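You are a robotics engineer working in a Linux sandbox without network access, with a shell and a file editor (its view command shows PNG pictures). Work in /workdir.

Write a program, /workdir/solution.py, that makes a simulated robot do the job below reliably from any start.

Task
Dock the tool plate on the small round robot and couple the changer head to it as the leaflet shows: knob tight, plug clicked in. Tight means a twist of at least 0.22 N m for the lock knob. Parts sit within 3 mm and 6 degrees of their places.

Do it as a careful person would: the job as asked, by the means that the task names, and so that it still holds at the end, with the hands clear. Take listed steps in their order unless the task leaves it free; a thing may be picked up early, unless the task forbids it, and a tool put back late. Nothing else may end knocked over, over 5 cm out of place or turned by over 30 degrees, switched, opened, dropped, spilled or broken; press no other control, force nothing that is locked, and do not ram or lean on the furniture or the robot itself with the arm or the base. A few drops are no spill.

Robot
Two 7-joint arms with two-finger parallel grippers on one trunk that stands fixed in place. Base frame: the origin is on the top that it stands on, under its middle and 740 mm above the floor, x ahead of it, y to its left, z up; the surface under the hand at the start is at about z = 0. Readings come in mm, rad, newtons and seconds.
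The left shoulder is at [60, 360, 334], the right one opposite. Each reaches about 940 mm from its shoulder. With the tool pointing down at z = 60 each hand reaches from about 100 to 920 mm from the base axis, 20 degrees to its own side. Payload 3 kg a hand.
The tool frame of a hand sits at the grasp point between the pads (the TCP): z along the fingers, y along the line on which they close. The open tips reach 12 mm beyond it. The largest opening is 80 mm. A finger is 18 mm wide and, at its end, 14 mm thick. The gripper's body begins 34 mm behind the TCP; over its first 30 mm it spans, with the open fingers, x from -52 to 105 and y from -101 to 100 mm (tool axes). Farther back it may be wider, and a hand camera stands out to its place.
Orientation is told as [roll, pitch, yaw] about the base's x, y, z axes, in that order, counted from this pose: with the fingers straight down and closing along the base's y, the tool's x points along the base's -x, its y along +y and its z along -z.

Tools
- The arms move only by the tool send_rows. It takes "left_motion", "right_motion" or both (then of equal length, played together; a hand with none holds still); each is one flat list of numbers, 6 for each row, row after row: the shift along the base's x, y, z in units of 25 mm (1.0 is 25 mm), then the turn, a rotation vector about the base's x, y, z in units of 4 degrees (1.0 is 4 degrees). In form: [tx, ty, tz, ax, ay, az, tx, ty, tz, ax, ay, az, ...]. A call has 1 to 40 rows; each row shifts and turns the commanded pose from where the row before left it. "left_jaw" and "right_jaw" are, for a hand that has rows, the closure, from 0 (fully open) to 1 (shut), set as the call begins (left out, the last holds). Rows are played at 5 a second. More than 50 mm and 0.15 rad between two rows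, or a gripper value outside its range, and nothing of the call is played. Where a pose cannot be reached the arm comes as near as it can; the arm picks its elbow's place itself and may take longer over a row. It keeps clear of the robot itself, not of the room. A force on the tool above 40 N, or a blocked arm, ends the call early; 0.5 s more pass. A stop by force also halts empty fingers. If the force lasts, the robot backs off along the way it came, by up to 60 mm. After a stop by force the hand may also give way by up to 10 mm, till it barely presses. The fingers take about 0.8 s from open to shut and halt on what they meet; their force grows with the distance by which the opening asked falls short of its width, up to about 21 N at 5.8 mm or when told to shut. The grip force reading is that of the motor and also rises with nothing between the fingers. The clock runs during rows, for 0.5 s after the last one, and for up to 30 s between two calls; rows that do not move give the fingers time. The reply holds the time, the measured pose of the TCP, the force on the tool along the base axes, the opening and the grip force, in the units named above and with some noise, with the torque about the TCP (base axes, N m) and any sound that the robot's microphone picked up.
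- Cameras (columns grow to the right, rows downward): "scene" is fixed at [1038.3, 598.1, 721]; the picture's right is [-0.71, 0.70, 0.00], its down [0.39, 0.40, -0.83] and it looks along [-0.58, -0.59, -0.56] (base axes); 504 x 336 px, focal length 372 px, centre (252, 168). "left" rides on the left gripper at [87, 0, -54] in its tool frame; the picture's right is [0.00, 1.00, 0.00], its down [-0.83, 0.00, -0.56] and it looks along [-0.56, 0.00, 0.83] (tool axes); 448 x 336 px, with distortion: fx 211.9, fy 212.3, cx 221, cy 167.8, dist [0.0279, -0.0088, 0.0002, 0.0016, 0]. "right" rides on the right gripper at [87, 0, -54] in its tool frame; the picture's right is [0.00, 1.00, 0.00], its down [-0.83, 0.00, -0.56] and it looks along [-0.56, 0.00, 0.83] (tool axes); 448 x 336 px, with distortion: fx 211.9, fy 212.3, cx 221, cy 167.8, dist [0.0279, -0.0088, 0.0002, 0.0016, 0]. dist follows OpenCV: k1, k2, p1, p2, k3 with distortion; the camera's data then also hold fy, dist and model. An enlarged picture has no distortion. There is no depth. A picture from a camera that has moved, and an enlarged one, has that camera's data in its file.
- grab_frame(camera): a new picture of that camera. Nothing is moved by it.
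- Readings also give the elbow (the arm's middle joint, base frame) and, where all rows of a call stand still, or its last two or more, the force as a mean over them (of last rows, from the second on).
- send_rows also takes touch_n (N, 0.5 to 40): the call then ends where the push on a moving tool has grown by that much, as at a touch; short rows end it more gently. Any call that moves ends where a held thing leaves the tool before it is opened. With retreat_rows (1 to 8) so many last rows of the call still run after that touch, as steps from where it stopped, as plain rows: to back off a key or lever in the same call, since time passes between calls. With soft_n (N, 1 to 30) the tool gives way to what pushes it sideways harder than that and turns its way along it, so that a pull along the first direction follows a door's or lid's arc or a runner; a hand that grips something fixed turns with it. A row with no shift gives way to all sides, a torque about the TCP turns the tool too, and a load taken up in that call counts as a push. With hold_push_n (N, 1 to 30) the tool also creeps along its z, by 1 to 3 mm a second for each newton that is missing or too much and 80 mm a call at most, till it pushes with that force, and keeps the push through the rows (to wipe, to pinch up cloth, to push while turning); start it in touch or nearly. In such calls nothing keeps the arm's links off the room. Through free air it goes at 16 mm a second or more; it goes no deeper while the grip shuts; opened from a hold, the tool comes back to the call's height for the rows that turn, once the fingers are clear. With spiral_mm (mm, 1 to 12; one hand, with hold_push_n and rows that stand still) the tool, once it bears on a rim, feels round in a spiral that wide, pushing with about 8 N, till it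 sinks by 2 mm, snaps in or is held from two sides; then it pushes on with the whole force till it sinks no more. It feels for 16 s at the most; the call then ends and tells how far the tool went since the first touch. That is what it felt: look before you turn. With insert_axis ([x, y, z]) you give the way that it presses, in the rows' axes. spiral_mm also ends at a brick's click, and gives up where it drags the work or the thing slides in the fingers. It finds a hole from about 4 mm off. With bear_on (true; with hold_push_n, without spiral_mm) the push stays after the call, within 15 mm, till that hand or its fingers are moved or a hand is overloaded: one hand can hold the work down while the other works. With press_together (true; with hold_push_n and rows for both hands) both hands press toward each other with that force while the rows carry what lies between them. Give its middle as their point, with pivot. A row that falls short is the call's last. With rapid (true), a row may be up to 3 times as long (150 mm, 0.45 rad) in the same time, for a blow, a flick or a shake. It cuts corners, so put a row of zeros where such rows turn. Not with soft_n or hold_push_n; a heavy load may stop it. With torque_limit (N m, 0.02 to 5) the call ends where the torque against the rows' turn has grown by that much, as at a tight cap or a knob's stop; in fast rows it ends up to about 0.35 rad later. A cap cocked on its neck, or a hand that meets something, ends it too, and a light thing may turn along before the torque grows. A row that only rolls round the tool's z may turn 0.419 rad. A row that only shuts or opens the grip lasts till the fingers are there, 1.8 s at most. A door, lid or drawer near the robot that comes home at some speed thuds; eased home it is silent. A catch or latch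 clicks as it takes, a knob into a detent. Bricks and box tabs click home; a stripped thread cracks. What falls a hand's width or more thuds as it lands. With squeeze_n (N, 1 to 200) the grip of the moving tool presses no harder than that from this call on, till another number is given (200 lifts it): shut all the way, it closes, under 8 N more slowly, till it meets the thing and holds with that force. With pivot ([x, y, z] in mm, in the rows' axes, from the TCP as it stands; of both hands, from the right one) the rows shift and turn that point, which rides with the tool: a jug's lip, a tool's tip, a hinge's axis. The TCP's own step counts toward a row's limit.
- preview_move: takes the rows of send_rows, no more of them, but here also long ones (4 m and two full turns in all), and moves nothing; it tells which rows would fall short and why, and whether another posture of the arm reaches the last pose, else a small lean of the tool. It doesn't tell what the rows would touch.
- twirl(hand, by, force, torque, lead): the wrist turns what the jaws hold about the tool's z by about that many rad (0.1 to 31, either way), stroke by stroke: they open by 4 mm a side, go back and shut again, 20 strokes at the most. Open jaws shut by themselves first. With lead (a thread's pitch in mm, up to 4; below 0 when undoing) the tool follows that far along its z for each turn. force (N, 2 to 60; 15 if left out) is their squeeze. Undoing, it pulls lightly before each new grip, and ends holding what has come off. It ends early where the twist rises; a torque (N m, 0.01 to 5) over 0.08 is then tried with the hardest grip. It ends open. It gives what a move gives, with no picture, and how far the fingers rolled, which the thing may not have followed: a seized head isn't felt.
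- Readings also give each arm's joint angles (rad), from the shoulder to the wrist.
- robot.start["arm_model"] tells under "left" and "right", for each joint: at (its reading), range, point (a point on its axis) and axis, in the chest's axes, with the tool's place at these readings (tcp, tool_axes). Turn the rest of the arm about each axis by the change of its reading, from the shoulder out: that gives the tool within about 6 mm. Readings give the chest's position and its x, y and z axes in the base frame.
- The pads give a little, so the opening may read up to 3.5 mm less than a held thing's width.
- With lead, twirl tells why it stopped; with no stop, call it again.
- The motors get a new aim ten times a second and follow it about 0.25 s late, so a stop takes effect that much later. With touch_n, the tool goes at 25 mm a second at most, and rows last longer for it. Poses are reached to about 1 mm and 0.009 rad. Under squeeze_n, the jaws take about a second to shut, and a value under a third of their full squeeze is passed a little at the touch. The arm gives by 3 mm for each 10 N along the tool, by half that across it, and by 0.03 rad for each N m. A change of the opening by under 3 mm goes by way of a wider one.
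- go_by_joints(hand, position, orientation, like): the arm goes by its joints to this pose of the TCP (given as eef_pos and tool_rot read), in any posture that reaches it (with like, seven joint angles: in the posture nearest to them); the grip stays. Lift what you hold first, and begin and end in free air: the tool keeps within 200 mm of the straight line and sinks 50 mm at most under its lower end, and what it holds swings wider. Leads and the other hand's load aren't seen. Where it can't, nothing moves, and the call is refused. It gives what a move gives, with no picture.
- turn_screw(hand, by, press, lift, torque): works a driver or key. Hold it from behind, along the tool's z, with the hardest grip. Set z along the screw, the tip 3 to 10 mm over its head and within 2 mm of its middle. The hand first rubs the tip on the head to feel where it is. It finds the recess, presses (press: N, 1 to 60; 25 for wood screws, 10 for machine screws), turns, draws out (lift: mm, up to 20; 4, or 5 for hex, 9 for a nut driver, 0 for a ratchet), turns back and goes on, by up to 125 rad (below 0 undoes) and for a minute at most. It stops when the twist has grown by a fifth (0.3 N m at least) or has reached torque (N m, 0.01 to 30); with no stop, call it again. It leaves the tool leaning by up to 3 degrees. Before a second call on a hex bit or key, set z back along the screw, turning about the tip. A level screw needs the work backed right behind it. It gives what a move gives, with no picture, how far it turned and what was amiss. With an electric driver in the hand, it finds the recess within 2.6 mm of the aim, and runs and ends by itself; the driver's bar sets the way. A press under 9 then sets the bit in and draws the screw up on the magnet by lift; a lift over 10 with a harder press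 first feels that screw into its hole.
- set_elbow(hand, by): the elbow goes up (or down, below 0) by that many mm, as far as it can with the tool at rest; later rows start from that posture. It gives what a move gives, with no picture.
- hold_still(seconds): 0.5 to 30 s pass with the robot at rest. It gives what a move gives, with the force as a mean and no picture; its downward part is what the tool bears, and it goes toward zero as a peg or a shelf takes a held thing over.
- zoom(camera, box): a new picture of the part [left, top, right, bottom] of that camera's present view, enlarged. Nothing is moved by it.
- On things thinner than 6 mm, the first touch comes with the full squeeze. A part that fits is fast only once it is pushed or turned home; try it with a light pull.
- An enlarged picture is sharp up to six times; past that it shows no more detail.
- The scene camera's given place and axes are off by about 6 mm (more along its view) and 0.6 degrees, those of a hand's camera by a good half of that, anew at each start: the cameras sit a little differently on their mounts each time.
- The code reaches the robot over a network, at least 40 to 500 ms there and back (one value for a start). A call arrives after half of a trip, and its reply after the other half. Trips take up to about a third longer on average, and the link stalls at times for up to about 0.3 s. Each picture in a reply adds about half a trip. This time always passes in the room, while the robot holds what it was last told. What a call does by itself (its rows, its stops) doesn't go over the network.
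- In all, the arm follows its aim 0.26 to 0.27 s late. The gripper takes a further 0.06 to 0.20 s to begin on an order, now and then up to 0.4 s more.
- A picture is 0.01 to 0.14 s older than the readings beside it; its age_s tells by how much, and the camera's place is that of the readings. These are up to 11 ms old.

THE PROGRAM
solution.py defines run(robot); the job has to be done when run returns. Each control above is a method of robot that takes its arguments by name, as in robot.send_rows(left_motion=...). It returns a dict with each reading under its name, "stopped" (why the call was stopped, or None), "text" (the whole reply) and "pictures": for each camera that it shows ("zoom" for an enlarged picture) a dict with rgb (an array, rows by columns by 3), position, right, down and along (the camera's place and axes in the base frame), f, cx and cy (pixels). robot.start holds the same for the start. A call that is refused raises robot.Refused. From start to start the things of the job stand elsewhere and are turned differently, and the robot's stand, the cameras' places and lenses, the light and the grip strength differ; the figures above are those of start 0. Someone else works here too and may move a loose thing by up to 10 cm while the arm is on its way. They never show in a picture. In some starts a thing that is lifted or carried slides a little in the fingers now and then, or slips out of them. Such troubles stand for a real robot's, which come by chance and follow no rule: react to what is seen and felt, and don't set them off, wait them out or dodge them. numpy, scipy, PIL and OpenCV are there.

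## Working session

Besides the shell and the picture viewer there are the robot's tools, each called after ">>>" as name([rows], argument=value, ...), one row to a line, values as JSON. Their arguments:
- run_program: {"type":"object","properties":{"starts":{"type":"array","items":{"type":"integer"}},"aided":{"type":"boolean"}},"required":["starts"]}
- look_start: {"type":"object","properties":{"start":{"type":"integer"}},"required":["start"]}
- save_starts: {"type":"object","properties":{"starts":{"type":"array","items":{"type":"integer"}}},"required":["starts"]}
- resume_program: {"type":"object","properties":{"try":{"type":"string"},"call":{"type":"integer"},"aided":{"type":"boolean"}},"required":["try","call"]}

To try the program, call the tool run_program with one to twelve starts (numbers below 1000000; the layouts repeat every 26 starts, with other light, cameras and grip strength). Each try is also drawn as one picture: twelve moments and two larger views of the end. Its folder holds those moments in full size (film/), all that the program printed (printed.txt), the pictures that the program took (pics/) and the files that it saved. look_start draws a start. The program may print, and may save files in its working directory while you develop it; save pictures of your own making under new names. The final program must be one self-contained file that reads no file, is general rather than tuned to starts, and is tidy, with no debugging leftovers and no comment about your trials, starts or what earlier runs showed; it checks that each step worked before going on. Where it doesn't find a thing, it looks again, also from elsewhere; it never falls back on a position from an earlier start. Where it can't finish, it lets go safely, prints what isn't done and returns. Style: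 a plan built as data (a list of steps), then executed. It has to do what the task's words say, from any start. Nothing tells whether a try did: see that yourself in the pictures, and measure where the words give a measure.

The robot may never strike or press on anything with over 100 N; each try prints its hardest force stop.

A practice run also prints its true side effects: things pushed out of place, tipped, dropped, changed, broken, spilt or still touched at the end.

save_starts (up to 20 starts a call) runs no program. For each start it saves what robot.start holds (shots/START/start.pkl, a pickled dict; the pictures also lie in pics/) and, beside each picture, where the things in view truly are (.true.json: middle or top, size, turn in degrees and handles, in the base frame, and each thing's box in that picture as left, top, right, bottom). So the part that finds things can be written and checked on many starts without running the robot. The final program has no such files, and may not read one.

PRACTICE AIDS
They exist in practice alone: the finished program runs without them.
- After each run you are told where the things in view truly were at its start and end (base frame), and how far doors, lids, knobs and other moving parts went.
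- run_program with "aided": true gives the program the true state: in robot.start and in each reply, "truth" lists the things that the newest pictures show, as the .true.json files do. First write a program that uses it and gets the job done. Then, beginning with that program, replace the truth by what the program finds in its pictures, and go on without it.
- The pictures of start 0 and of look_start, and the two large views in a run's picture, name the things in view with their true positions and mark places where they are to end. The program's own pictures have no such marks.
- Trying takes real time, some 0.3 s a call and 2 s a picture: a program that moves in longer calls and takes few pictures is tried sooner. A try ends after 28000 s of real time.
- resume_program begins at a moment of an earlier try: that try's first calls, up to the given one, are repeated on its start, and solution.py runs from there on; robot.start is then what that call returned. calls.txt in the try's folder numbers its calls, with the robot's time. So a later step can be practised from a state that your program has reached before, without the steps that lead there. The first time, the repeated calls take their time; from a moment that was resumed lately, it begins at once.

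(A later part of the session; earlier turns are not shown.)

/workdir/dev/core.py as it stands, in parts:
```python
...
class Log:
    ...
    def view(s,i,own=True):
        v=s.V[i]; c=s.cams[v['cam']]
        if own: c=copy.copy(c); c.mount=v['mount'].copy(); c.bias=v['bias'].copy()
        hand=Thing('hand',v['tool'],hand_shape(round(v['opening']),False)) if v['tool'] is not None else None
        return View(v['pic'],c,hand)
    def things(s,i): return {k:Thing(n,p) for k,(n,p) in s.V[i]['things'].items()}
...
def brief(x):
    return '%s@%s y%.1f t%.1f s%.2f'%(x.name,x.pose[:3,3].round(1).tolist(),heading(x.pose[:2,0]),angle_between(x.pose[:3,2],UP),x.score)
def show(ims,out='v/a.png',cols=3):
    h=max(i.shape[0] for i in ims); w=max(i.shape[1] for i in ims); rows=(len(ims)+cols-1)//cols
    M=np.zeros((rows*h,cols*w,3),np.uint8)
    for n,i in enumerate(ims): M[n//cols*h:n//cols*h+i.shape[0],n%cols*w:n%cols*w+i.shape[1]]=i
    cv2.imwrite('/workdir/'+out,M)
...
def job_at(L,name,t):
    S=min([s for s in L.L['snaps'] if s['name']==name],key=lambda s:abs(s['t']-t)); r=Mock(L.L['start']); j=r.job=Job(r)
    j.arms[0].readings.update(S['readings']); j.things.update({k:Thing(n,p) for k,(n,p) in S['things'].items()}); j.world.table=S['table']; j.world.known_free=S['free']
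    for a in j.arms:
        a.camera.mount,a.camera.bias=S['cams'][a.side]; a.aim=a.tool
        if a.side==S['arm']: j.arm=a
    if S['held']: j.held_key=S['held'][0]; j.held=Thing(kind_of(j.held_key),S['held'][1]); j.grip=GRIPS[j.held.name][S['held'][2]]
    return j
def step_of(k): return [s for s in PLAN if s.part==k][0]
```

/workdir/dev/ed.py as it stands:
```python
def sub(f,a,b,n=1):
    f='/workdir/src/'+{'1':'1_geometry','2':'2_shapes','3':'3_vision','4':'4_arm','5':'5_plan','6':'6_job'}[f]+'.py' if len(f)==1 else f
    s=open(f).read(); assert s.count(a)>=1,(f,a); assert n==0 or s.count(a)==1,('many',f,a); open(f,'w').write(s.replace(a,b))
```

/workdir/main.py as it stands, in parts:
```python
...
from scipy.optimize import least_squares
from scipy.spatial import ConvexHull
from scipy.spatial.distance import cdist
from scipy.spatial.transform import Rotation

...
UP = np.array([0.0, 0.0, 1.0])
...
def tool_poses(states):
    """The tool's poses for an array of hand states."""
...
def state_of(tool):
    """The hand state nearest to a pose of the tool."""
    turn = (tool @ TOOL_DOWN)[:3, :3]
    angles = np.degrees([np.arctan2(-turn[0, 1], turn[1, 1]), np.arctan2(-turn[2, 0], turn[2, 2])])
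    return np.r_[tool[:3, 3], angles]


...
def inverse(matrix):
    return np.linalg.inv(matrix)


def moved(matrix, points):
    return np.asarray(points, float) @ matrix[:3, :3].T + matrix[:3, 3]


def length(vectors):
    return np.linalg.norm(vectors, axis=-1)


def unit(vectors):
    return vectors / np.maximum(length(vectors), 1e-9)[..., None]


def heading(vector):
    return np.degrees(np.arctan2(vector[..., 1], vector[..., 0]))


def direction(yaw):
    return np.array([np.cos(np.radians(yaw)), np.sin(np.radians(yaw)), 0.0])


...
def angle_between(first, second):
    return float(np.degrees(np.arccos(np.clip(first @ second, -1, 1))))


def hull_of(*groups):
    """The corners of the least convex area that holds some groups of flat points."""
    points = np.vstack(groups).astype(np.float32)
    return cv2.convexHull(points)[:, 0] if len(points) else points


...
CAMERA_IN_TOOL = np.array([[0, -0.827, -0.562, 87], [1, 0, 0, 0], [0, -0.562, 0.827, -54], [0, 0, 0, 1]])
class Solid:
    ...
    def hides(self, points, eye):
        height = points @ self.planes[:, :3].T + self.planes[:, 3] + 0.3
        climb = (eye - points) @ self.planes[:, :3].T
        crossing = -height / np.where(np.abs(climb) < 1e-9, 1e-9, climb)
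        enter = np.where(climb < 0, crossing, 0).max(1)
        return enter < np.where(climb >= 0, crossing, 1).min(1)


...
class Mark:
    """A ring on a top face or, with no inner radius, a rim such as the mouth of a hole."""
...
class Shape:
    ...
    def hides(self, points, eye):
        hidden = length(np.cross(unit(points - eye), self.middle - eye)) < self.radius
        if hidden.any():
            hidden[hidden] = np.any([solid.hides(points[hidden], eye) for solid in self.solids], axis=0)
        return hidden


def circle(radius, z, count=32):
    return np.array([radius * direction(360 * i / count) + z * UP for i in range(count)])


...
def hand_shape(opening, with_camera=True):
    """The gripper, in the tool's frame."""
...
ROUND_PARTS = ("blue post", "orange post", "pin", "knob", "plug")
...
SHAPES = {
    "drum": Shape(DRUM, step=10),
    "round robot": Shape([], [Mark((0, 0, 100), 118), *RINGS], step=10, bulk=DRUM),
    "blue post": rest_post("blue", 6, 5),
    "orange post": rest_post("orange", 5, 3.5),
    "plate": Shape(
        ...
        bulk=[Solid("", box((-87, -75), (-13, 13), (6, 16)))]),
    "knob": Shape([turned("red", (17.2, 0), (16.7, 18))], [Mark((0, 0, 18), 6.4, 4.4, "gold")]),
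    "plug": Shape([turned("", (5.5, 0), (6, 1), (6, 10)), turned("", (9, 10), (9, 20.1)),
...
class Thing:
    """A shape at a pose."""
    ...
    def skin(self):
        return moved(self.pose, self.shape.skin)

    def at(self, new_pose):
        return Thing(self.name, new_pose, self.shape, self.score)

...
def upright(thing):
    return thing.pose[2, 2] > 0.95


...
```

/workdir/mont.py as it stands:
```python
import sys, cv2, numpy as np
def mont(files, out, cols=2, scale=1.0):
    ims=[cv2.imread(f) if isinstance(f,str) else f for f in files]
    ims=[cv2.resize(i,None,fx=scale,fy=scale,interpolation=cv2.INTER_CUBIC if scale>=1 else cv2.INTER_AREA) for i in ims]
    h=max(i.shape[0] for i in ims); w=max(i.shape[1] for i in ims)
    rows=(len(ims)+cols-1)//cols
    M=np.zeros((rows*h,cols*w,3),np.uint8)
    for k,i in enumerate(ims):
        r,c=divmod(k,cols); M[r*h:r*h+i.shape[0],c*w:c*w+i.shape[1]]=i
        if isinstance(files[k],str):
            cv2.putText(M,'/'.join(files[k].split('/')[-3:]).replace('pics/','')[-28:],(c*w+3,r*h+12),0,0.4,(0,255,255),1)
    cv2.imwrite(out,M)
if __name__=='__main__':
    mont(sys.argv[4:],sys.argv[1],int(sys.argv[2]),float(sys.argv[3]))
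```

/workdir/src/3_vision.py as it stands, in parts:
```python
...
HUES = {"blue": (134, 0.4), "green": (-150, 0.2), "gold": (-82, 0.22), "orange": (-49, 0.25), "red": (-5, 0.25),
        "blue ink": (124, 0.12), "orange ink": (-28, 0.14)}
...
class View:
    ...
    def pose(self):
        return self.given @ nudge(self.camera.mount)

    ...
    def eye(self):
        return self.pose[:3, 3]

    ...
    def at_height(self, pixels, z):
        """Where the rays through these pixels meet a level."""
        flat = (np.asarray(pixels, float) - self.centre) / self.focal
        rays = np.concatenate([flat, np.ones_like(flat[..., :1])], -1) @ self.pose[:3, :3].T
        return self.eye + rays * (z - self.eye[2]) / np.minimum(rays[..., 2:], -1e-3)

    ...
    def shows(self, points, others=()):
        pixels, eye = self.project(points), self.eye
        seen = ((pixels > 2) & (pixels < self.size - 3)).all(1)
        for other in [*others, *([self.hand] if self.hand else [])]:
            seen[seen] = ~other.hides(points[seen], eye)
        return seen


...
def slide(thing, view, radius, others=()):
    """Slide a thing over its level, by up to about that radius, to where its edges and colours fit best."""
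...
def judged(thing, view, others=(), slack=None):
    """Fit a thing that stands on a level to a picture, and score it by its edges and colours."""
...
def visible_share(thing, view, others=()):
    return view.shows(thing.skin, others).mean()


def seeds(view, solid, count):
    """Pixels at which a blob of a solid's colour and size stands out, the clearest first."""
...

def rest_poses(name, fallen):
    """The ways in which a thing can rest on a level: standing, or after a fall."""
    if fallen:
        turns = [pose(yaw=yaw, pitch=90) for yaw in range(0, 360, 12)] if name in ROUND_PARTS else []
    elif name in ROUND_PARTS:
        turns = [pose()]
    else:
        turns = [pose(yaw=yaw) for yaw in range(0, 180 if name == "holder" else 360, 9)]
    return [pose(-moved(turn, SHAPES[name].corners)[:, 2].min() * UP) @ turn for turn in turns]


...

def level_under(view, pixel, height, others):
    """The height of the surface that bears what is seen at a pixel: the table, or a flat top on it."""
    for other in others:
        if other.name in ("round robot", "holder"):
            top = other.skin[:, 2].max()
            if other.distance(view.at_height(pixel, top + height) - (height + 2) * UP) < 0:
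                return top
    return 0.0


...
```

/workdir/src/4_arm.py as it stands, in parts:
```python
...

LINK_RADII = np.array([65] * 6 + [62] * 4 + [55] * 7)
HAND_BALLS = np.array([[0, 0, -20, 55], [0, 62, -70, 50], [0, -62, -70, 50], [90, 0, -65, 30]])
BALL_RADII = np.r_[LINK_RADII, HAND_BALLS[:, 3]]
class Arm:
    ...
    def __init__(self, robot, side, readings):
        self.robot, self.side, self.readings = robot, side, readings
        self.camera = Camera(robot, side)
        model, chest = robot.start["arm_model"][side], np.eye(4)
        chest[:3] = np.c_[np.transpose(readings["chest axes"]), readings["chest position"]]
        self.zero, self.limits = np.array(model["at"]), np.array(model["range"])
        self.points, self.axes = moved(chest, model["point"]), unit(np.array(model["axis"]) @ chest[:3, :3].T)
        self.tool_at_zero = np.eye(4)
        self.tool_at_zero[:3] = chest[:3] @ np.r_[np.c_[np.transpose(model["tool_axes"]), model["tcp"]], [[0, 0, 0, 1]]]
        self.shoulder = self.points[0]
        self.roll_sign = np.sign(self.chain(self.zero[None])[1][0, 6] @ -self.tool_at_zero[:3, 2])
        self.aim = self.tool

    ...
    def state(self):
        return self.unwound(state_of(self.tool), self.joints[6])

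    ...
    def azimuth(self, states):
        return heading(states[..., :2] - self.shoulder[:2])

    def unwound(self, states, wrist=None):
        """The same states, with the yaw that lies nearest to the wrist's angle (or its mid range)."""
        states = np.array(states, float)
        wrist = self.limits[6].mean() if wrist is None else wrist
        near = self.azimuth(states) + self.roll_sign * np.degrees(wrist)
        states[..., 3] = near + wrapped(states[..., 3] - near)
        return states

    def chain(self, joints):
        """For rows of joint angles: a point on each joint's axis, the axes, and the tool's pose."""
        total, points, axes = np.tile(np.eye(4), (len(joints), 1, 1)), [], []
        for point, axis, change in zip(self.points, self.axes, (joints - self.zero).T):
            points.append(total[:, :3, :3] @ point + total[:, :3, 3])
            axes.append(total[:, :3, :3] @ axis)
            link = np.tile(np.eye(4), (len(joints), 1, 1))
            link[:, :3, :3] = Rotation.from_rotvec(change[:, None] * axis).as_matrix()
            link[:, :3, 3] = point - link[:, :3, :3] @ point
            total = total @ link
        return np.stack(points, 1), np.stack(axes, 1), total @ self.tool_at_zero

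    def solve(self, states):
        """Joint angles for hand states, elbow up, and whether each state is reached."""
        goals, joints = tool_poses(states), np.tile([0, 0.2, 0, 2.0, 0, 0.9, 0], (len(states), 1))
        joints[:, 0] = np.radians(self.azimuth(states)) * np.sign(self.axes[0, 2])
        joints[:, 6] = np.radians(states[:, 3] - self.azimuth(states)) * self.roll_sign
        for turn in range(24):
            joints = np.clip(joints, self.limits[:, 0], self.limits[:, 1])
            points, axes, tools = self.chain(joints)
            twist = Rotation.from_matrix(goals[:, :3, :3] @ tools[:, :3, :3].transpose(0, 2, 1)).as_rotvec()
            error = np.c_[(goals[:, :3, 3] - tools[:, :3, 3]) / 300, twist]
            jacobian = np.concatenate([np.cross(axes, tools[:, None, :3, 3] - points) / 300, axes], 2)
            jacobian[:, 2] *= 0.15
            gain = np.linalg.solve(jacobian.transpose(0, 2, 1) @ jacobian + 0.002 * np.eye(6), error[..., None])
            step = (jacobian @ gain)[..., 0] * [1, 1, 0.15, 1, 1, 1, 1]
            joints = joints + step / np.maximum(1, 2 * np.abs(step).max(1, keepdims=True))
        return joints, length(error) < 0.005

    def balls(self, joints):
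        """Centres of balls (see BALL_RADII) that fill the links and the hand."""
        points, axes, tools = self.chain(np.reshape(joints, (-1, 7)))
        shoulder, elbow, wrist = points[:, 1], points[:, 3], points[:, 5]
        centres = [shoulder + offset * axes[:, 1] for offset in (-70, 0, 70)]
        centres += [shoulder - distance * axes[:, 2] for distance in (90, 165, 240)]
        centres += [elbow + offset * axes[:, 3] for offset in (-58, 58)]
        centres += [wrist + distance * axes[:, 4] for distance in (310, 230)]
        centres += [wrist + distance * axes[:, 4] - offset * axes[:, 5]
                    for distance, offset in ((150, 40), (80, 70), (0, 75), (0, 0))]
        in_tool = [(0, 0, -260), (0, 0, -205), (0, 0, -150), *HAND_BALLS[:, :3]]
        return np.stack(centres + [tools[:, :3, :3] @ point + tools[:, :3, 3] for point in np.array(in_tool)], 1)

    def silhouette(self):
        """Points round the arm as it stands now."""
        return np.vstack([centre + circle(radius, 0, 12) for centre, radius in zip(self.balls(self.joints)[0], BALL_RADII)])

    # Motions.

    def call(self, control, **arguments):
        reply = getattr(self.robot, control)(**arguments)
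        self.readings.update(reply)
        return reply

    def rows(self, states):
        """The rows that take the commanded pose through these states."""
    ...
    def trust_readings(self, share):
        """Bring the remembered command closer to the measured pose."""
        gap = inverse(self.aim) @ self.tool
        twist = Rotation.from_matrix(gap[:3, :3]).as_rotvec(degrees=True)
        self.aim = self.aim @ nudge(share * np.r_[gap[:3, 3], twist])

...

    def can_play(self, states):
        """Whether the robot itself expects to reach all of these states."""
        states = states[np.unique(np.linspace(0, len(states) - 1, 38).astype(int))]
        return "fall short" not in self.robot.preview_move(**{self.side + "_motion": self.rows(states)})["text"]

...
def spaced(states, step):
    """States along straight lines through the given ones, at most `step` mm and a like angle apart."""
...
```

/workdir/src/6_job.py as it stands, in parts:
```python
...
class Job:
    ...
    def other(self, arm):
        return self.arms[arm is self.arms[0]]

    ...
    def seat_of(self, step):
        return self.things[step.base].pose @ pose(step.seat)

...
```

View /workdir/v/a.png

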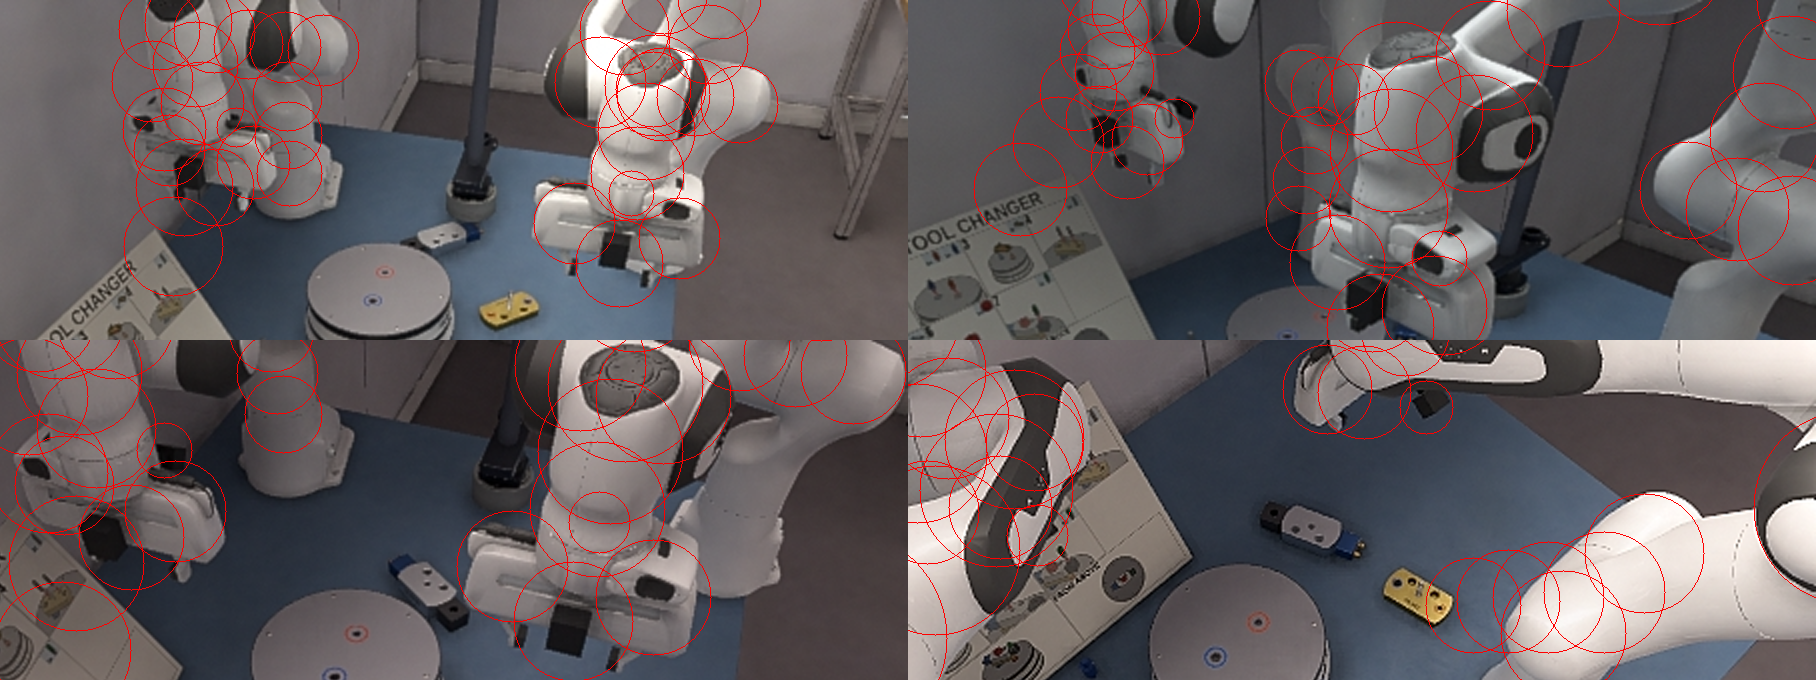

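```bash
cd /workdir && cat > dev/x1.py <<'E'
exec(open('/workdir/dev/ed.py').read())
s=open('/workdir/src/4_arm.py').read()
a=s.index("        points, axes, tools = self.chain(np.reshape(joints, (-1, 7)))"); b=s.index("        in_tool = [")
s=s[:a]+'''        points, axes, tools = self.chain(np.reshape(joints, (-1, 7)))
        centres = [points[:, joint] + side * reach * axes[:, joint]
                   for joint, reach in ((1, 68), (3, 58), (5, 62)) for side in (1, -1)]
        centres += [points[:, first] + (points[:, first + 1] - points[:, first]) * share
                    for first in (1, 3) for share in (0.25, 0.5, 0.75)]
'''+s[b:]
s=s.replace("LINK_RADII = np.array([65] * 6 + [62] * 4 + [55] * 7)","LINK_RADII = np.array([62] * 10 + [70, 80] + [55] * 3)")
s=s.replace('''    def balls(self, joints):''','''    def track(self, states):
        """The joint angles that the arm will pass through: it moves its joints as little as it can."""
        joints, result = self.joints[None], []
        for goal in tool_poses(states):
            for _ in range(3):
                joints = joints + self.joint_step(joints, goal[None], 1000, np.ones(7), 1e-5)[0]
            result.append(joints[0])
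        return np.array(result)

    def balls(self, joints):''')
a=s.index("    def solve(self, states):"); b=s.index("    def track(self")
s=s[:a]+'''    def joint_step(self, joints, goals, scale, freedom, damping):
        """A least change of the joints toward some poses of the tool, and how far off those are."""
        points, axes, tools = self.chain(joints)
        twist = Rotation.from_matrix(goals[:, :3, :3] @ tools[:, :3, :3].transpose(0, 2, 1)).as_rotvec()
        error = np.c_[(goals[:, :3, 3] - tools[:, :3, 3]) / scale, twist]
        jacobian = np.concatenate([np.cross(axes, tools[:, None, :3, 3] - points) / scale, axes], 2) * freedom[:, None]
        gain = np.linalg.solve(jacobian.transpose(0, 2, 1) @ jacobian + damping * np.eye(6), error[..., None])
        step = (jacobian @ gain)[..., 0] * freedom
        return step / np.maximum(1, 2 * np.abs(step).max(1, keepdims=True)), length(error)

    def solve(self, states):
        """Joint angles for hand states, elbow up, and whether each state is reached."""
        goals, joints = tool_poses(states), np.tile([0, 0.2, 0, 2.0, 0, 0.9, 0], (len(states), 1))
        joints[:, 0] = np.radians(self.azimuth(states)) * np.sign(self.axes[0, 2])
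        joints[:, 6] = np.radians(states[:, 3] - self.azimuth(states)) * self.roll_sign
        for _ in range(24):
            joints = np.clip(joints, self.limits[:, 0], self.limits[:, 1])
            step, error = self.joint_step(joints, goals, 300, np.array([1, 1, 0.15, 1, 1, 1, 1]), 0.002)
            joints = joints + step
        return joints, error < 0.005

'''+s[b:]
open('/workdir/src/4_arm.py','w').write(s)
sub('2','[Mark((0, 0, 18), 6.4, 4.4, "gold")]','[Mark((0, 0, 18), 6.4, 4.4)]')
E
python3 dev/x1.py; cat > dev/a7.py <<'E'
exec(open('/workdir/dev/core.py').read())
L=Log('012_start11'); j=job_at(L,'push_clear',169)
for a in j.arms: print(a.limits.round(2).tolist(), a.roll_sign)
a=j.arms[1]
for yaw,name in ((0,'cam toward shoulder'),(180,'cam away'),(90,'side')):
  print(name)
  for p in (-45,-30,-15,0,15,25,35,45,55):
    rs=np.arange(120,1000,10); st=a.unwound([[60+r,-360,30,yaw,p] for r in rs]); q,ok=a.solve(st)
    sl=np.minimum(q-a.limits[:,0],a.limits[:,1]-q)-[0,0,0,.04,0,0,.06]; ok&=(sl.min(1)>.03)&(q[:,3]>.53)
    print('  ',p,(rs[ok].min(),rs[ok].max(),int(ok.sum())) if ok.any() else None,end='')
  print()
E
python3 dev/a7.py | sed 's/np.int64//g'
```

```text
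[[-2.86, 2.86], [-1.73, 1.73], [-2.86, 2.86], [0.1, 3.04], [-2.86, 2.86], [-0.58, 3.12], [-3.65, 2.08]] 1.0
[[-2.86, 2.86], [-1.73, 1.73], [-2.86, 2.86], [0.1, 3.04], [-2.86, 2.86], [-0.58, 3.12], [-3.65, 2.08]] -1.0
cam toward shoulder
   -45 ((680), (890), 22)   -30 ((500), (870), 38)   -15 ((340), (840), 51)   0 ((310), (800), 50)   15 ((260), (740), 49)   25 ((220), (700), 49)   35 ((180), (660), 49)   45 ((140), (620), 49)   55 ((120), (590), 48)
cam away
   -45 ((140), (620), 49)   -30 ((200), (680), 49)   -15 ((260), (740), 49)   0 ((310), (800), 50)   15 ((340), (840), 51)   25 ((440), (860), 43)   35 ((570), (880), 32)   45 ((680), (890), 22)   55 ((780), (890), 12)
side
   -45 ((200), (770), 58)   -30 ((230), (780), 56)   -15 ((230), (790), 57)   0 ((310), (800), 50)   15 ((230), (790), 57)   25 ((230), (790), 57)   35 ((220), (780), 57)   45 ((200), (770), 58)   55 ((160), (760), 61)
```

```bash
cd /workdir && cp -r src src_012 && cat > dev/x1.py <<'E'
exec(open('/workdir/dev/ed.py').read())
def between(f,a,b,new):
    f='/workdir/src/'+{'1':'1_geometry','2':'2_shapes','3':'3_vision','4':'4_arm','5':'5_plan','6':'6_job'}[f]+'.py'
    s=open(f).read(); i=s.index(a); k=s.index(b,i) if b else len(s); open(f,'w').write(s[:i]+new+s[k:])
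open('/workdir/dev/ed.py','a').write('''
def between(f,a,b,new):
    f='/workdir/src/'+{'1':'1_geometry','2':'2_shapes','3':'3_vision','4':'4_arm','5':'5_plan','6':'6_job'}[f]+'.py'
    s=open(f).read(); assert s.count(a)==1,(a,s.count(a)); i=s.index(a); k=s.index(b,i) if b else len(s); open(f,'w').write(s[:i]+new+s[k:])
''')
sub('1','from scipy.spatial import ConvexHull\n','from scipy.spatial import ConvexHull, KDTree\n')
sub('1','from scipy.spatial.distance import cdist\n','')
# arm
sub('4','LINK_RADII = np.array([62] * 10 + [70, 80] + [55] * 3)','UPPER_ARM, FOREARM = slice(0, 5), slice(5, 15)\nLINK_RADII = [62] * 10 + [70, 80] + [55] * 3')
between('4','        centres = [points[:, joint] + side','        in_tool = [','''
        def housing(joint, reach):
            return [points[:, joint] + side * reach * axes[:, joint] for side in (1, -1)]

        def link(joint):
            return [points[:, joint] + (points[:, joint + 1] - points[:, joint]) * share for share in (0.25, 0.5, 0.75)]

        centres = housing(1, 68) + link(1) + housing(3, 58) + housing(5, 62) + link(3)
''')
sub('4','''        self.shoulder = self.points[0]
''','''        self.twists = np.zeros((7, 4, 4))
        self.twists[:, :3, :3] = np.cross(np.eye(3), self.axes[:, None])
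        self.twists[:, :3, 3] = np.cross(self.points, self.axes)
        self.shoulder = self.points[0]
''')
between('4','        total, points, axes = np.tile(np.eye(4)','    def joint_step','''        change = (joints - self.zero)[..., None, None]
        links = np.eye(4) + np.sin(change) * self.twists + (1 - np.cos(change)) * (self.twists @ self.twists)
        for joint in range(1, 7):
            links[:, joint] = links[:, joint - 1] @ links[:, joint]
        points, axes = ((links[..., :3, :3] @ vectors[..., None])[..., 0] for vectors in (self.points, self.axes))
        return points + links[..., :3, 3], axes, links[:, 6] @ self.tool_at_zero

''')
between('4','    def silhouette(self):','    # Motions.','''    def silhouette(self, inset=0):
        """Points round the arm as it stands now."""
        balls = zip(self.balls(self.joints)[0], BALL_RADII)
        return np.vstack([centre + circle(radius - inset, 0, 12) for centre, radius in balls])

''')
sub('4','''    def can_play(self, states):''','''    def lift_elbow(self):
        self.call("set_elbow", hand=self.side, by=80)
        self.trust_readings(0.3)

    def can_play(self, states):''')
# vision
between('3','def rest_poses(name, fallen):','def level_under','''def rest_poses(name, lying):
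    """The ways in which a thing can rest on a level: standing, or lying after a fall."""
    if lying:
        turns = [pose(yaw=yaw, pitch=90) for yaw in range(0, 360, 12)] if name in ROUND_PARTS else []
    elif name in ROUND_PARTS:
        turns = [pose()]
    else:
        turns = [pose(yaw=yaw) for yaw in range(0, 180 if name == "holder" else 360, 9)]
    return [pose(-moved(turn, SHAPES[name].corners)[:, 2].min() * UP) @ turn for turn in turns]


def end_for_end(thing):
    return thing.at(pose(thing.middle, 180) @ pose(-thing.middle) @ thing.pose)


def search(name, view, others=(), may_lie=False):
    """Things of this kind that a picture seems to show. Lying ones have to fit a little better."""
    shape, found = SHAPES[name], []
    solid = max(shape.solids, key=lambda each: (each.colour in HUES, bool(each.colour), each.hull.volume))
    for (coarse, pixel), lying in itertools.product(seeds(view, solid, 3 if solid.colour in HUES else 7), {False, may_lie}):
        guesses = []
        for rest in rest_poses(name, lying):
            anchor = moved(rest, solid.corners.mean(0))
            if not guesses:
                spot = coarse.at_height(pixel, level_under(coarse, pixel, anchor[2], others) + anchor[2])
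                if length(spot[:2]) > 1300 or not view.shows(spot[None], others)[0]:
                    break
            guesses.append(slide(Thing(name, pose(spot - anchor) @ rest), view, 0.3 * shape.radius + 8))
        guesses = sorted((guess for guess in guesses if guess.score > 0.15), key=lambda each: -each.score)[:2]
        for guess in guesses + [end_for_end(guess) for guess in guesses if lying]:
            thing = judged(guess, view, others)
            thing.score -= 0.06 * lying
            clash = any(other.distance(thing.skin).min() < -6 or other.distance(thing.middle) < 3 for other in others)
            if not clash and visible_share(thing, view, others) > 0.55:
                found.append(thing)
    return found


''')
E
python3 dev/x1.py; cat > src/5_plan.py <<'E'
# ------------------------------------------------------------------------------------ planning

@dataclass(frozen=True)
class Grip:
    """A way to hold a part: its width there, and how far above its foot the fingertips end."""
    width: float
    tips: float
    any_yaw: bool = True
    cost: float = 0

    @property
    def opening(self):
        return self.width + 20


GRIPS = {
    "blue post": [Grip(20, 16), Grip(10, 38.5, cost=25)],
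    "orange post": [Grip(20, 16), Grip(7, 38.5, cost=25)],
    "plate": [Grip(8, 24), Grip(54, 9.5, any_yaw=False, cost=15)],
    "pin": [Grip(12, 15.5)],
    "head": [Grip(54, 4, any_yaw=False)],
    "knob": [Grip(35, 3)],
    "plug": [Grip(18, 15)],
}
YAWS = np.arange(0, 360, 15)
PITCH_TIERS = ((0,), (15, -15, 25, -25), (5, -5, 10, -10, 35, 43, 50))
FINGER_TIP = np.array([9, 0, 12])
HOVER = 55
DETOUR = 90
OVERHANG = 15
ARM_GAP = 35


@dataclass(order=True)
class Choice:
    """A hand state for an arm, with what goes with it."""
    cost: float
    arm: Arm = field(compare=False)
    state: np.ndarray = field(compare=False)
    grip: Grip = field(default=None, compare=False)
    direct: bool = field(default=True, compare=False)
    shift: np.ndarray = field(default=None, compare=False)
    slack: np.ndarray = field(default=None, compare=False)


def ranked(costs, arm, states, **details):
    return sorted(Choice(cost, arm, state, **details) for cost, state in zip(costs, states) if np.isfinite(cost))


def raised(states, height):
    return np.asarray(states, float) + [0, 0, height, 0, 0]


def in_hand(part, tool):
    """The part as it lies in the tool's frame. A round part is spun about its axis to face the fingers."""
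    held = inverse(tool) @ part.pose
    if part.name in ROUND_PARTS:
        across = unit(np.cross((0, 1, 0), held[:3, 2]))
        held[:3, :2] = np.c_[across, np.cross(held[:3, 2], across)]
    return part.at(held)


def lean(held):
    """The angle between a held part's axis and the hand's."""
    return angle_between(held.pose[:3, 2], -UP)


def grasp_states(part, grip, pitches):
    """Hand states from which the fingers close on a part, and nothing else of the hand touches it."""
    axis = part.pose[:3, 2]
    if grip.any_yaw and upright(part):
        yaws = YAWS
    else:
        yaws = heading(axis if grip.any_yaw else part.pose[:3, 0]) + np.array([0, 180])
    states = np.array([[0, 0, 0, yaw, pitch] for yaw in yaws for pitch in pitches], float)
    turns = tool_poses(states)[:, :3, :3]
    along, down = (np.abs(vector @ turns) @ FINGER_TIP for vector in (axis, UP))
    states[:, :3] = moved(part.pose, (grip.tips + along)[:, None] * UP)
    states[:, 2] = np.maximum(states[:, 2], part.skin[:, 2].min() + down + 2)
    gaps = hand_shape(round(grip.opening)).distance((part.skin - states[:, None, :3]) @ turns).min(1)
    return states[(gaps > 2) & (-turns[:, :, 2] @ axis > -0.02)]


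class World:
    """What stands where, and which hand states and paths keep clear of it."""

    def __init__(self, arms):
        self.arms, self.things, self.failures = arms, {}, []
        self.fixtures = [Thing("mast", pose())] + [Thing("arm base", pose(arm.shoulder * (1, 1, 0))) for arm in arms]
        self.table = self.known_free = np.zeros((0, 2))
        self.note_free(np.vstack([arm.silhouette() for arm in arms] + [thing.skin for thing in self.fixtures]))

    def others(self, *skip):
        return [thing for key, thing in self.things.items() if key not in skip] + self.fixtures

    def skins(self, *skip):
        return np.vstack([thing.skin for thing in self.others(*skip)])

    def note_free(self, points):
        """No wall stands between points that lie inside the room."""
        self.known_free = hull_of(self.known_free, points[:, :2])

    def beyond(self, points, *areas):
        """How far points lie outside the outline of some areas."""
        sides = ConvexHull(np.vstack(areas)).equations
        return (points[..., :2] @ sides[:, :2].T + sides[:, 2]).max(-1)

    def overhang(self, balls):
        """How far postures reach past the table's edge, where a wall may stand."""
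        return np.maximum((self.beyond(balls, self.table, self.known_free) + BALL_RADII).max(1), 0)

    def rate(self, arm, states, opening, skip=(), held=None, margin=2.5, most_overhang=np.inf):
        """A cost for each hand state: infinite if out of reach or closer to something than the margin."""
        joints, reached = arm.solve(states)
        slack = np.minimum(joints - arm.limits[:, 0], arm.limits[:, 1] - joints) - [0, 0, 0, 0.04, 0, 0, 0.06]
        slack = np.c_[slack, joints[:, 3] - 0.5]
        balls, tools, hand = arm.balls(joints), tool_poses(states), hand_shape(round(opening))
        overhang = self.overhang(balls)
        cost = 30 * np.maximum(0.35 - slack, 0).sum(1) + 0.4 * overhang
        cost[~reached | (slack.min(1) < 0.03) | (overhang > most_overhang)] = np.inf
        points = self.skins(*skip)
        foreign = KDTree(points[length(points[:, :2] - arm.shoulder[:2]) > 190], balanced_tree=False)
        link_gaps = foreign.query(balls[:, FOREARM], distance_upper_bound=130)[0] - BALL_RADII[FOREARM]
        margins = np.broadcast_to(margin, len(states))
        for i in np.flatnonzero(np.isfinite(cost)):
            back, tool = inverse(tools[i]), tools[i]
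            near = moved(back, points[length(points - moved(tool, (0, 0, -60))) < 175])
            gap = min(hand.distance(near).min(initial=50), link_gaps[i].min(),
                      (hand.distance(moved(back, balls[i, UPPER_ARM])) - BALL_RADII[UPPER_ARM]).min())
            if held is not None:
                gap = min(gap, held.distance(near).min(initial=50), moved(tool, held.skin)[:, 2].min())
            floor = moved(tool, hand.corners)[:, 2].min()
            cost[i] += np.inf if gap < margins[i] or floor < 1.2 else 0.03 * max(25 - gap, 0) ** 2
        return cost

    def rate_descent(self, arm, states, opening, skip=()):
        """As rate, for states that are entered from straight above. Those like one that failed cost more."""
        cost = self.rate(arm, states, opening, skip)
        usable = np.isfinite(cost)
        if usable.any():
            cost[usable] += 0.5 * self.rate(arm, raised(states[usable], HOVER), opening, skip)
        for failure in self.failures:
            alike = (np.abs(states - failure.state) < (20, 20, 20, 35, 8)).all(1)
            cost += 50 * alike * (failure.arm is arm)
        return cost

    def effort(self, arm, states, active):
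        """A small cost for the way to these states, for waking the other arm, and for crowding it."""
        change, crossing = states - arm.state, np.maximum(-np.sign(arm.shoulder[1]) * states[:, 1], 0)
        return 0.004 * length(change[:, :3]) + 0.012 * np.abs(change[:, 3]) + 8 * (arm is not active) + 0.07 * crossing

    def hidden_share(self, points, state, skip=()):
        """The share of some points that other things hide from the camera."""
        eye = (tool_poses(state)[0] @ CAMERA_IN_TOOL)[:3, 3]
        return np.any([thing.hides(points, eye) for thing in self.others(*skip)], axis=0).mean()

    def placings(self, arm, key, held, grip, seat):
        """Ways to put a held part at a pose, the cheapest first."""
        tools = [seat @ pose(yaw=yaw) @ inverse(held.pose) for yaw in (YAWS if held.name in ROUND_PARTS else [0])]
        states = [state_of(tool) for tool in tools if abs(tool[2, 1]) < 0.15 and tool[2, 2] < -0.3]
        if not states:
            return []
        states = arm.unwound(states)
        off_centre = np.abs(states[:, 3] - arm.azimuth(states) - arm.roll_sign * np.degrees(arm.limits[6].mean()))
        return ranked(self.rate_descent(arm, states, grip.width + 12, [key]) + 0.015 * off_centre, arm, states)

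    def grasps(self, key, seat, active, most_lean=90):
        """Ways to grip a part, counting what it then costs to seat it or to set it down in between."""
        part, choices, endings = self.things[key], [], {}
        spots = part.skin[::len(part.skin) // 20 + 1]
        for pitches in PITCH_TIERS:
            for grip, arm in itertools.product(GRIPS[part.name] if upright(part) else GRIPS[part.name][:1], self.arms):
                states = arm.unwound(grasp_states(part, grip, pitches))
                if not len(states) or (choices and min(choices).cost < grip.cost + 15):
                    continue
                cost = self.rate_descent(arm, states, grip.opening, [key]) + grip.cost
                cost += self.effort(arm, states, active) + 0.45 * np.abs(states[:, 4]) * upright(part)
                for choice in ranked(cost, arm, states, grip=grip)[:12]:
                    held = in_hand(part, tool_poses(choice.state)[0])
                    kind = (arm.side, grip, *(held.pose[:3, :3].round(1).ravel() + 0.0))
                    if kind not in endings:
                        placings = self.placings(arm, key, held, grip, seat) if lean(held) < most_lean else []
                        endings[kind] = placings[0].cost if placings else np.inf
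                    choice.direct = endings[kind] < DETOUR
                    choice.cost += 0.1 * lean(held) + min(endings[kind], DETOUR)
                    choice.cost += sum(20 * self.hidden_share(spots, raised(choice.state, z), [key]) for z in (0, HOVER))
                    choices.append(choice)
            if choices and min(choices).cost < 30:
                break
        return sorted(choices)

    def free_places(self, key):
        """Poses on the open table at which a part could be set down: standing before lying, the roomiest first."""
        part, centre = self.things[key], self.things["round robot"].pose[:3, 3]
        places = np.array([centre * (1, 1, 0) + radius * direction(yaw) for radius in (230, 290, 350) for yaw in YAWS])
        room = np.minimum(KDTree(self.skins(key)[:, :2]).query(places[:, :2])[0], -self.beyond(places, self.table))
        awkward = np.min([np.abs(length(places - arm.shoulder * (1, 1, 0)) - 520) for arm in self.arms], axis=0)
        order = np.argsort(0.05 * length(places - part.pose[:3, 3]) + 0.1 * awkward - np.minimum(room, 130))
        places = [places[i] for i in order if room[i] > part.shape.radius + 25][:8]
        rests = [rest_poses(part.name, False)[::10], [] if upright(part) else rest_poses(part.name, True)[::5]]
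        return [pose(place) @ rest for group in rests for place in places for rest in group]

    def with_thing_at(self, key, new_pose):
        """A copy of the world in which one thing stands elsewhere."""
        world = copy.copy(self)
        world.things = {**self.things, key: self.things[key].at(new_pose)}
        return world

    def pushes(self, key, seat, active):
        """Ways to slide a flat part, with shut fingers on a flat side, to where it can be gripped."""
        part, points, choices = self.things[key], self.skins(key), []
        for way in np.array([(0, 1, 0), (0, -1, 0), (-1, 0, 0)]):
            forward, behind, ends = part.pose[:3, :3] @ way, (part.shape.corners @ way).min(), []
            for distance in (35, 55, 80, 110, 140):
                after = self.with_thing_at(key, pose(distance * forward) @ part.pose)
                there = after.things[key]
                if there.distance(points).min() < 12 or self.beyond(there.skin, self.table).max() > -30:
                    break
                ends += [(grasp.cost + 0.1 * distance, distance) for grasp in after.grasps(key, seat, active)[:1]]
            for arm, gap in itertools.product(self.arms if ends else (), (17, 23, 30)):
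                start = part.pose[:3, 3] + (behind - gap) * forward
                states = arm.unwound([[*(start + z * UP), heading(forward) + yaw, pitch]
                                      for z in (18, 24) for yaw in (0, 90, 180, 270) for pitch in range(-28, 50, 7)])
                cost = self.rate_descent(arm, states, 0) + self.effort(arm, states, active) + 0.2 * np.abs(states[:, 4])
                states, cost = states[np.isfinite(cost)], cost[np.isfinite(cost)]
                for end_cost, distance in ends if len(states) else ():
                    shift = (distance + gap - 14) * forward
                    way_cost = np.max([self.rate_descent(arm, states + np.r_[share * shift, 0, 0], 0, [key])
                                       for share in (0.33, 0.67, 1)], axis=0)
                    choices += ranked(cost + way_cost + end_cost, arm, states, shift=shift, slack=(gap - 12) * forward)
        return sorted(choices)

    def viewpoints(self, arms, active, target, distance, skip=(), yaws=YAWS[::2], pitches=(0, -15, 20)):
        """Hand states from which the camera sees a point unhindered, above and beside the fingers."""
        choices, spots = [], target + circle(25, 8, 6)
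        for arm in arms:
            states = np.array([[0, 0, 0, yaw, pitch] for yaw in yaws for pitch in pitches], float)
            cameras = tool_poses(states) @ CAMERA_IN_TOOL
            states[:, :3] = target - distance * cameras[:, :3, :3] @ unit(np.array([0, -0.25, 1])) - cameras[:, :3, 3]
            states = arm.unwound(states)
            cost = self.rate(arm, states, 80, margin=20, most_overhang=OVERHANG)
            for choice in ranked(cost + self.effort(arm, states, active) + 0.15 * np.abs(states[:, 4]), arm, states):
                choice.cost += 60 * self.hidden_share(spots, choice.state, skip)
                choices.append(choice)
        return sorted(choices)

    def routes(self, arm, goal, opening, skip=(), held=None):
        """Clear paths to a state, one state for each row: the low and straight ones first."""
        start, goal, found = arm.commanded, np.array(goal, float), []
        paths = [[start, goal]]
        most_overhang = self.overhang(arm.balls(arm.solve(np.array([start, goal]))[0])).max() + OVERHANG
        for height, eased in itertools.product((max(start[2], goal[2]), 170, 240, 320, 410), (False, True)):
            if height >= max(start[2], goal[2]) - (60 if height > 400 else 0):
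                ends = [self.eased(arm, state) if eased else state.copy() for state in (start, goal)]
                ends[0][2] = ends[1][2] = height
                paths += [[start, *ends, goal], [start, *self.arc(arm, *ends), goal]]
        for path in paths:
            states = spaced(path, 35 if held else 45)
            from_ends = np.minimum(length(states[:, :2] - start[:2]), length(states[:, :2] - goal[:2]))
            cost = self.rate(arm, states[1:], opening, skip, held, np.clip(2 + from_ends[1:] / 3, 2, 22), most_overhang)
            if np.isfinite(cost).all():
                found.append((cost.max() + 0.3 * len(states), states[1:]))
                if cost.max() < max(cost[0], cost[-1]) + 4:
                    break
        return [states for _, states in sorted(found, key=lambda pair: pair[0])]

    def rows_on_course(self, arm, states):
        """How many rows of a path the arm can play before its elbow strays toward a possible wall."""
        planned, actual = (self.overhang(arm.balls(joints)) for joints in (arm.solve(states)[0], arm.track(states)))
        return np.r_[actual > np.maximum(planned + 5, OVERHANG), True].argmax()

    @staticmethod
    def eased(arm, state):
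        """A state in the same direction from the shoulder, at a comfortable reach."""
        reach = np.clip(length(state[:2] - arm.shoulder[:2]), 390, 660)
        return np.r_[(arm.shoulder + reach * direction(arm.azimuth(state)))[:2], state[2:4], 0]

    @staticmethod
    def arc(arm, start, end):
        """States from one to another, swinging round the shoulder."""
        polar = [np.r_[length(state[:2] - arm.shoulder[:2]), arm.azimuth(state), state[2:]] for state in (start, end)]
        return [np.r_[(arm.shoulder + each[0] * direction(each[1]))[:2], each[2:]] for each in np.linspace(*polar, 5)]

    @staticmethod
    def gap_between(first_balls, second_balls):
        """For each posture of the first arm, its least distance from any posture of the second."""
        gaps = length(first_balls[:, None, :, None] - second_balls[None, :, None])
        return (gaps - BALL_RADII[:, None] - BALL_RADII).min((1, 2, 3))

    def parkings(self, arm, needed, wanted):
        """States in which an idle arm leaves room for postures that the other one needs, and may want later."""
        states = np.array([[*(arm.shoulder + reach * direction(azimuth))[:2], z, azimuth + twist, 0]
                           for reach in (290, 380, 480) for azimuth in range(-90, 91, 10) for z in (330, 470)
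                           for twist in (0, 90, -90)])
        balls = arm.balls(arm.solve(states)[0])
        gap = self.gap_between(balls, needed)
        states, balls, gap = (values[gap > ARM_GAP + 5] for values in (states, balls, gap))
        if not len(states):
            return []
        cost = self.rate(arm, states, arm.opening, margin=25, most_overhang=OVERHANG) + self.effort(arm, states, arm)
        cost += 0.15 * np.maximum(130 - gap, 0) + 0.15 * np.maximum(130 - self.gap_between(balls, wanted), 0)
        return ranked(cost, arm, states)


E
python3 dev/a7.py | sed 's/np.int64//g' | tail -2; cat > dev/a8.py <<'E'
exec(open('/workdir/dev/core.py').read())
def pc(c): return '%s c%.0f %s w%s d%s'%(c.arm.side,c.cost,c.state.round().tolist(),c.grip and c.grip.width,c.direct)
for run,name,t,key in (('012_start11','push_clear',169,'plate'),('012_start9','push_clear',357,'knob'),('012_start10','fetch',139,'orange post')):
    L=Log(run); j=job_at(L,name,t); st=step_of(key); t0=time.time()
    ch=j.world.grasps(key,j.seat_of(st),j.arm,3 if key=='knob' else 90); print(run,round(time.time()-t0,1),len(ch)); [print('  ',pc(c)) for c in ch[:4]]
for run in ('012_start1','012_start2','012_start7'):
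    L=Log(run); seen=set()
    for s in L.L['snaps']:
        if s['name']=='push_clear' and (s['args'][0],s['t']) not in seen:
            key=s['args'][0]; seen.add((key,s['t'])); j=job_at(L,'push_clear',s['t']); t0=time.time()
            ch=j.world.grasps(key,j.seat_of(step_of(key)),j.arm); print(run,s['t'],brief(j.things[key]),heading(j.things[key].pose[:3,2]).round(),round(time.time()-t0,1),len(ch)); [print('  ',pc(c)) for c in ch[:4]]
E
python3 dev/a8.py
```

```text
side
   -45 ((200), (770), 58)   -30 ((230), (780), 56)   -15 ((230), (790), 57)   0 ((310), (800), 50)   15 ((230), (790), 57)   25 ((230), (790), 57)   35 ((220), (780), 57)   45 ((200), (770), 58)   55 ((160), (760), 61)
012_start11 4.3 34
   right c38 [233.0, -380.0, 39.0, -30.0, 43.0] w8 dTrue
   right c38 [233.0, -380.0, 39.0, -30.0, 50.0] w8 dTrue
   right c39 [233.0, -380.0, 39.0, -15.0, 43.0] w8 dTrue
   right c39 [233.0, -380.0, 39.0, -15.0, 50.0] w8 dTrue
012_start9 2.2 41
   left c39 [132.0, -188.0, 15.0, -90.0, 0.0] w35 dTrue
   left c39 [132.0, -188.0, 15.0, -105.0, 0.0] w35 dTrue
   left c39 [132.0, -188.0, 15.0, -120.0, 0.0] w35 dTrue
   left c39 [132.0, -188.0, 15.0, -135.0, 0.0] w35 dTrue
012_start10 4.4 7
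   right c53 [757.0, -24.0, 52.0, -15.0, 10.0] w7 dTrue
   right c57 [757.0, -24.0, 52.0, 165.0, -10.0] w7 dTrue
   right c60 [757.0, -24.0, 51.0, 45.0, 5.0] w7 dTrue
   right c61 [757.0, -24.0, 51.0, 30.0, 5.0] w7 dTrue
012_start1 249.5 pin@[585.7, 7.1, 6.0] y-94.5 t90.0 s0.00 -113.0 0.3 0
012_start2 547.5 plug@[535.5, 124.3, 9.0] y-145.0 t90.0 s0.00 -154.0 0.4 0
```

```bash
cd /workdir && cat > dev/a9.py <<'E'
exec(open('/workdir/dev/core.py').read())
L=Log('012_start1'); j=job_at(L,'push_clear',249.5); key='pin 1'; p=j.things[key]; g=GRIPS['pin'][0]
print({k:v.pose[:3,3].round().tolist() for k,v in j.things.items()})
S=grasp_states(p,g,(0,25,-25,35,43,50)); print(S.round(1))
for a in j.arms:
    s=a.unwound(S); print(a.solve(s)[1], j.world.rate(a,s,32,[key]).round(), j.world.rate(a,raised(s,55),32,[key]).round())
L=Log('012_start2'); j=job_at(L,'push_clear',547.5); print({k:v.pose[:3,3].round().tolist() for k,v in j.things.items()})
E
python3 dev/a9.py; for s in 1 2 7; do grep -E "left the tool|thud|TROUBLE (look_in_hand|pick|line_up|set_down)" runs/012_start$s/dev.txt | cut -c1-220; done
```

```text
{'round robot': [400.0, -80.0, 0.0], 'leaflet': [581.0, -392.0, 0.0], 'holder': [671.0, -60.0, -0.0], 'plate': [400.0, -80.0, 124.0], 'head': [173.0, -97.0, 0.0], 'knob': [584.0, 135.0, 0.0], 'plug': [723.0, -146.0, -0.0], 'blue post': [437.0, -80.0, 88.0], 'orange post': [362.0, -79.0, 88.0], 'pin 2': [722.0, -195.0, -0.0], 'pin 1': [586.0, 7.0, 6.0]}
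[[ 576.4  -15.5   14.  -112.5    0. ]
 [ 574.7  -19.4   16.7 -112.5   25. ]
 [ 574.3  -20.4   17.  -112.5   35. ]
 [ 574.1  -20.8   16.9 -112.5   43. ]
 [ 574.1  -21.    16.6 -112.5   50. ]
 [ 576.4  -15.5   14.    67.5    0. ]
 [ 574.7  -19.4   16.7   67.5  -25. ]]
[ True  True  True  True  True  True False] [inf inf inf inf inf inf inf] [15. inf inf inf inf 19. inf]
[False False False False False  True  True] [inf inf inf inf inf inf inf] [inf inf inf inf inf 15. inf]
{'round robot': [430.0, -50.0, 0.0], 'leaflet': [715.0, 303.0, 0.0], 'holder': [410.0, 220.0, -0.0], 'plate': [429.0, -51.0, 124.0], 'head': [430.0, -50.0, 140.0], 'knob': [430.0, -50.0, 166.0], 'blue post': [430.0, -12.0, 88.0], 'orange post': [430.0, -88.0, 88.0], 'pin 1': [444.0, -30.0, 128.0], 'pin 2': [444.0, -70.0, 128.0], 'plug': [535.0, 124.0, 9.0]}
 244.6       send_ r 19 {} [503.9, -31.6, 170.5] [0.2, 0.1, 134.2] F [-2.8, 2.6, 0.6] w 0.0 q [0.7, 0.2, -0.1, 2.2, 0.0, 0.7, -1.7] row 9 (right hand): the held thing left the tool; the commanded pose is now the measured
 247.3     TROUBLE set_down stopped in row 9 (right hand): the held thing left the tool; the commanded pose is now the measured one
 247.3    TROUBLE line_up stopped in row 9 (right hand): the held thing left the tool; the commanded pose is now the measured one
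 247.3   TROUBLE set_in stopped in row 9 (right hand): the held thing left the tool; the commanded pose is now the measured one
 542.7       send_ l 14 {} [552.4, 134.2, 82.5] [-0.3, 0.2, -135.0] F [0.0, 0.2, 0.2] w 0.2 q [-0.1, 0.5, 0.5, 2.2, -0.4, 0.5, -1.6] row 1 (left hand): the held thing left the tool; the commanded pose is now the measured
 545.2    TROUBLE line_up stopped in row 1 (left hand): the held thing left the tool; the commanded pose is now the measured one
 545.2   TROUBLE click_in stopped in row 1 (left hand): the held thing left the tool; the commanded pose is now the measured one
 182.1    TROUBLE pick stopped in row 10 (left hand): the force on the tool changed by as much as was asked; the commanded pose now lies on the row's line, as far along as the tool got
 274.3       send_ l 23 {} [44.5, -127.8, 84.1] [0.1, -10.0, 120.0] F [0.2, -0.1, -0.1] w 0.0 q [0.8, 0.5, 0.8, 2.3, -0.4, 0.7, -2.3] row 1 (left hand): the held thing left the tool; the commanded pose is now the measure
 276.6    TROUBLE line_up stopped in row 1 (left hand): the held thing left the tool; the commanded pose is now the measured one
 276.6   TROUBLE set_in stopped in row 1 (left hand): the held thing left the tool; the commanded pose is now the measured one
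 300.8       send_ l 29 {} [47.0, -128.2, 82.6] [0.1, -5.0, 89.9] F [-0.6, 0.0, 0.3] w 0.2 q [0.6, 0.6, 0.9, 2.3, -0.7, 0.7, -2.6] row 1 (left hand): the held thing left the tool; the commanded pose is now the measured o
 304.2    TROUBLE line_up stopped in row 1 (left hand): the held thing left the tool; the commanded pose is now the measured one
 304.2   TROUBLE set_in stopped in row 1 (left hand): the held thing left the tool; the commanded pose is now the measured one
 459.6    TROUBLE line_up the pin 1 has to be gripped anew
 605.3    TROUBLE line_up the pin 2 has to be gripped anew
 620.0       send_ r 27 {} [385.5, 58.1, 170.0] [0.1, -0.3, 101.2] F [1.3, -1.4, 0.1] w 0.0 q [0.2, 0.2, 0.7, 2.3, -0.2, 0.7, -0.7] row 11 (right hand): the held thing left the tool; the commanded pose is now the measure
 629.8     TROUBLE set_down stopped in row 11 (right hand): the held thing left the tool; the commanded pose is now the measured one
 629.8    TROUBLE line_up stopped in row 11 (right hand): the held thing left the tool; the commanded pose is now the measured one
 629.8   TROUBLE set_in stopped in row 11 (right hand): the held thing left the tool; the commanded pose is now the measured one
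 644.6    TROUBLE pick the pin 2 is not where it was
 647.8    TROUBLE pick the pin 2 is not where it was
 651.1    TROUBLE pick the pin 2 is not where it was
 654.3    TROUBLE pick the pin 2 is not where it was
 657.7    TROUBLE pick the pin 2 is not where it was
```

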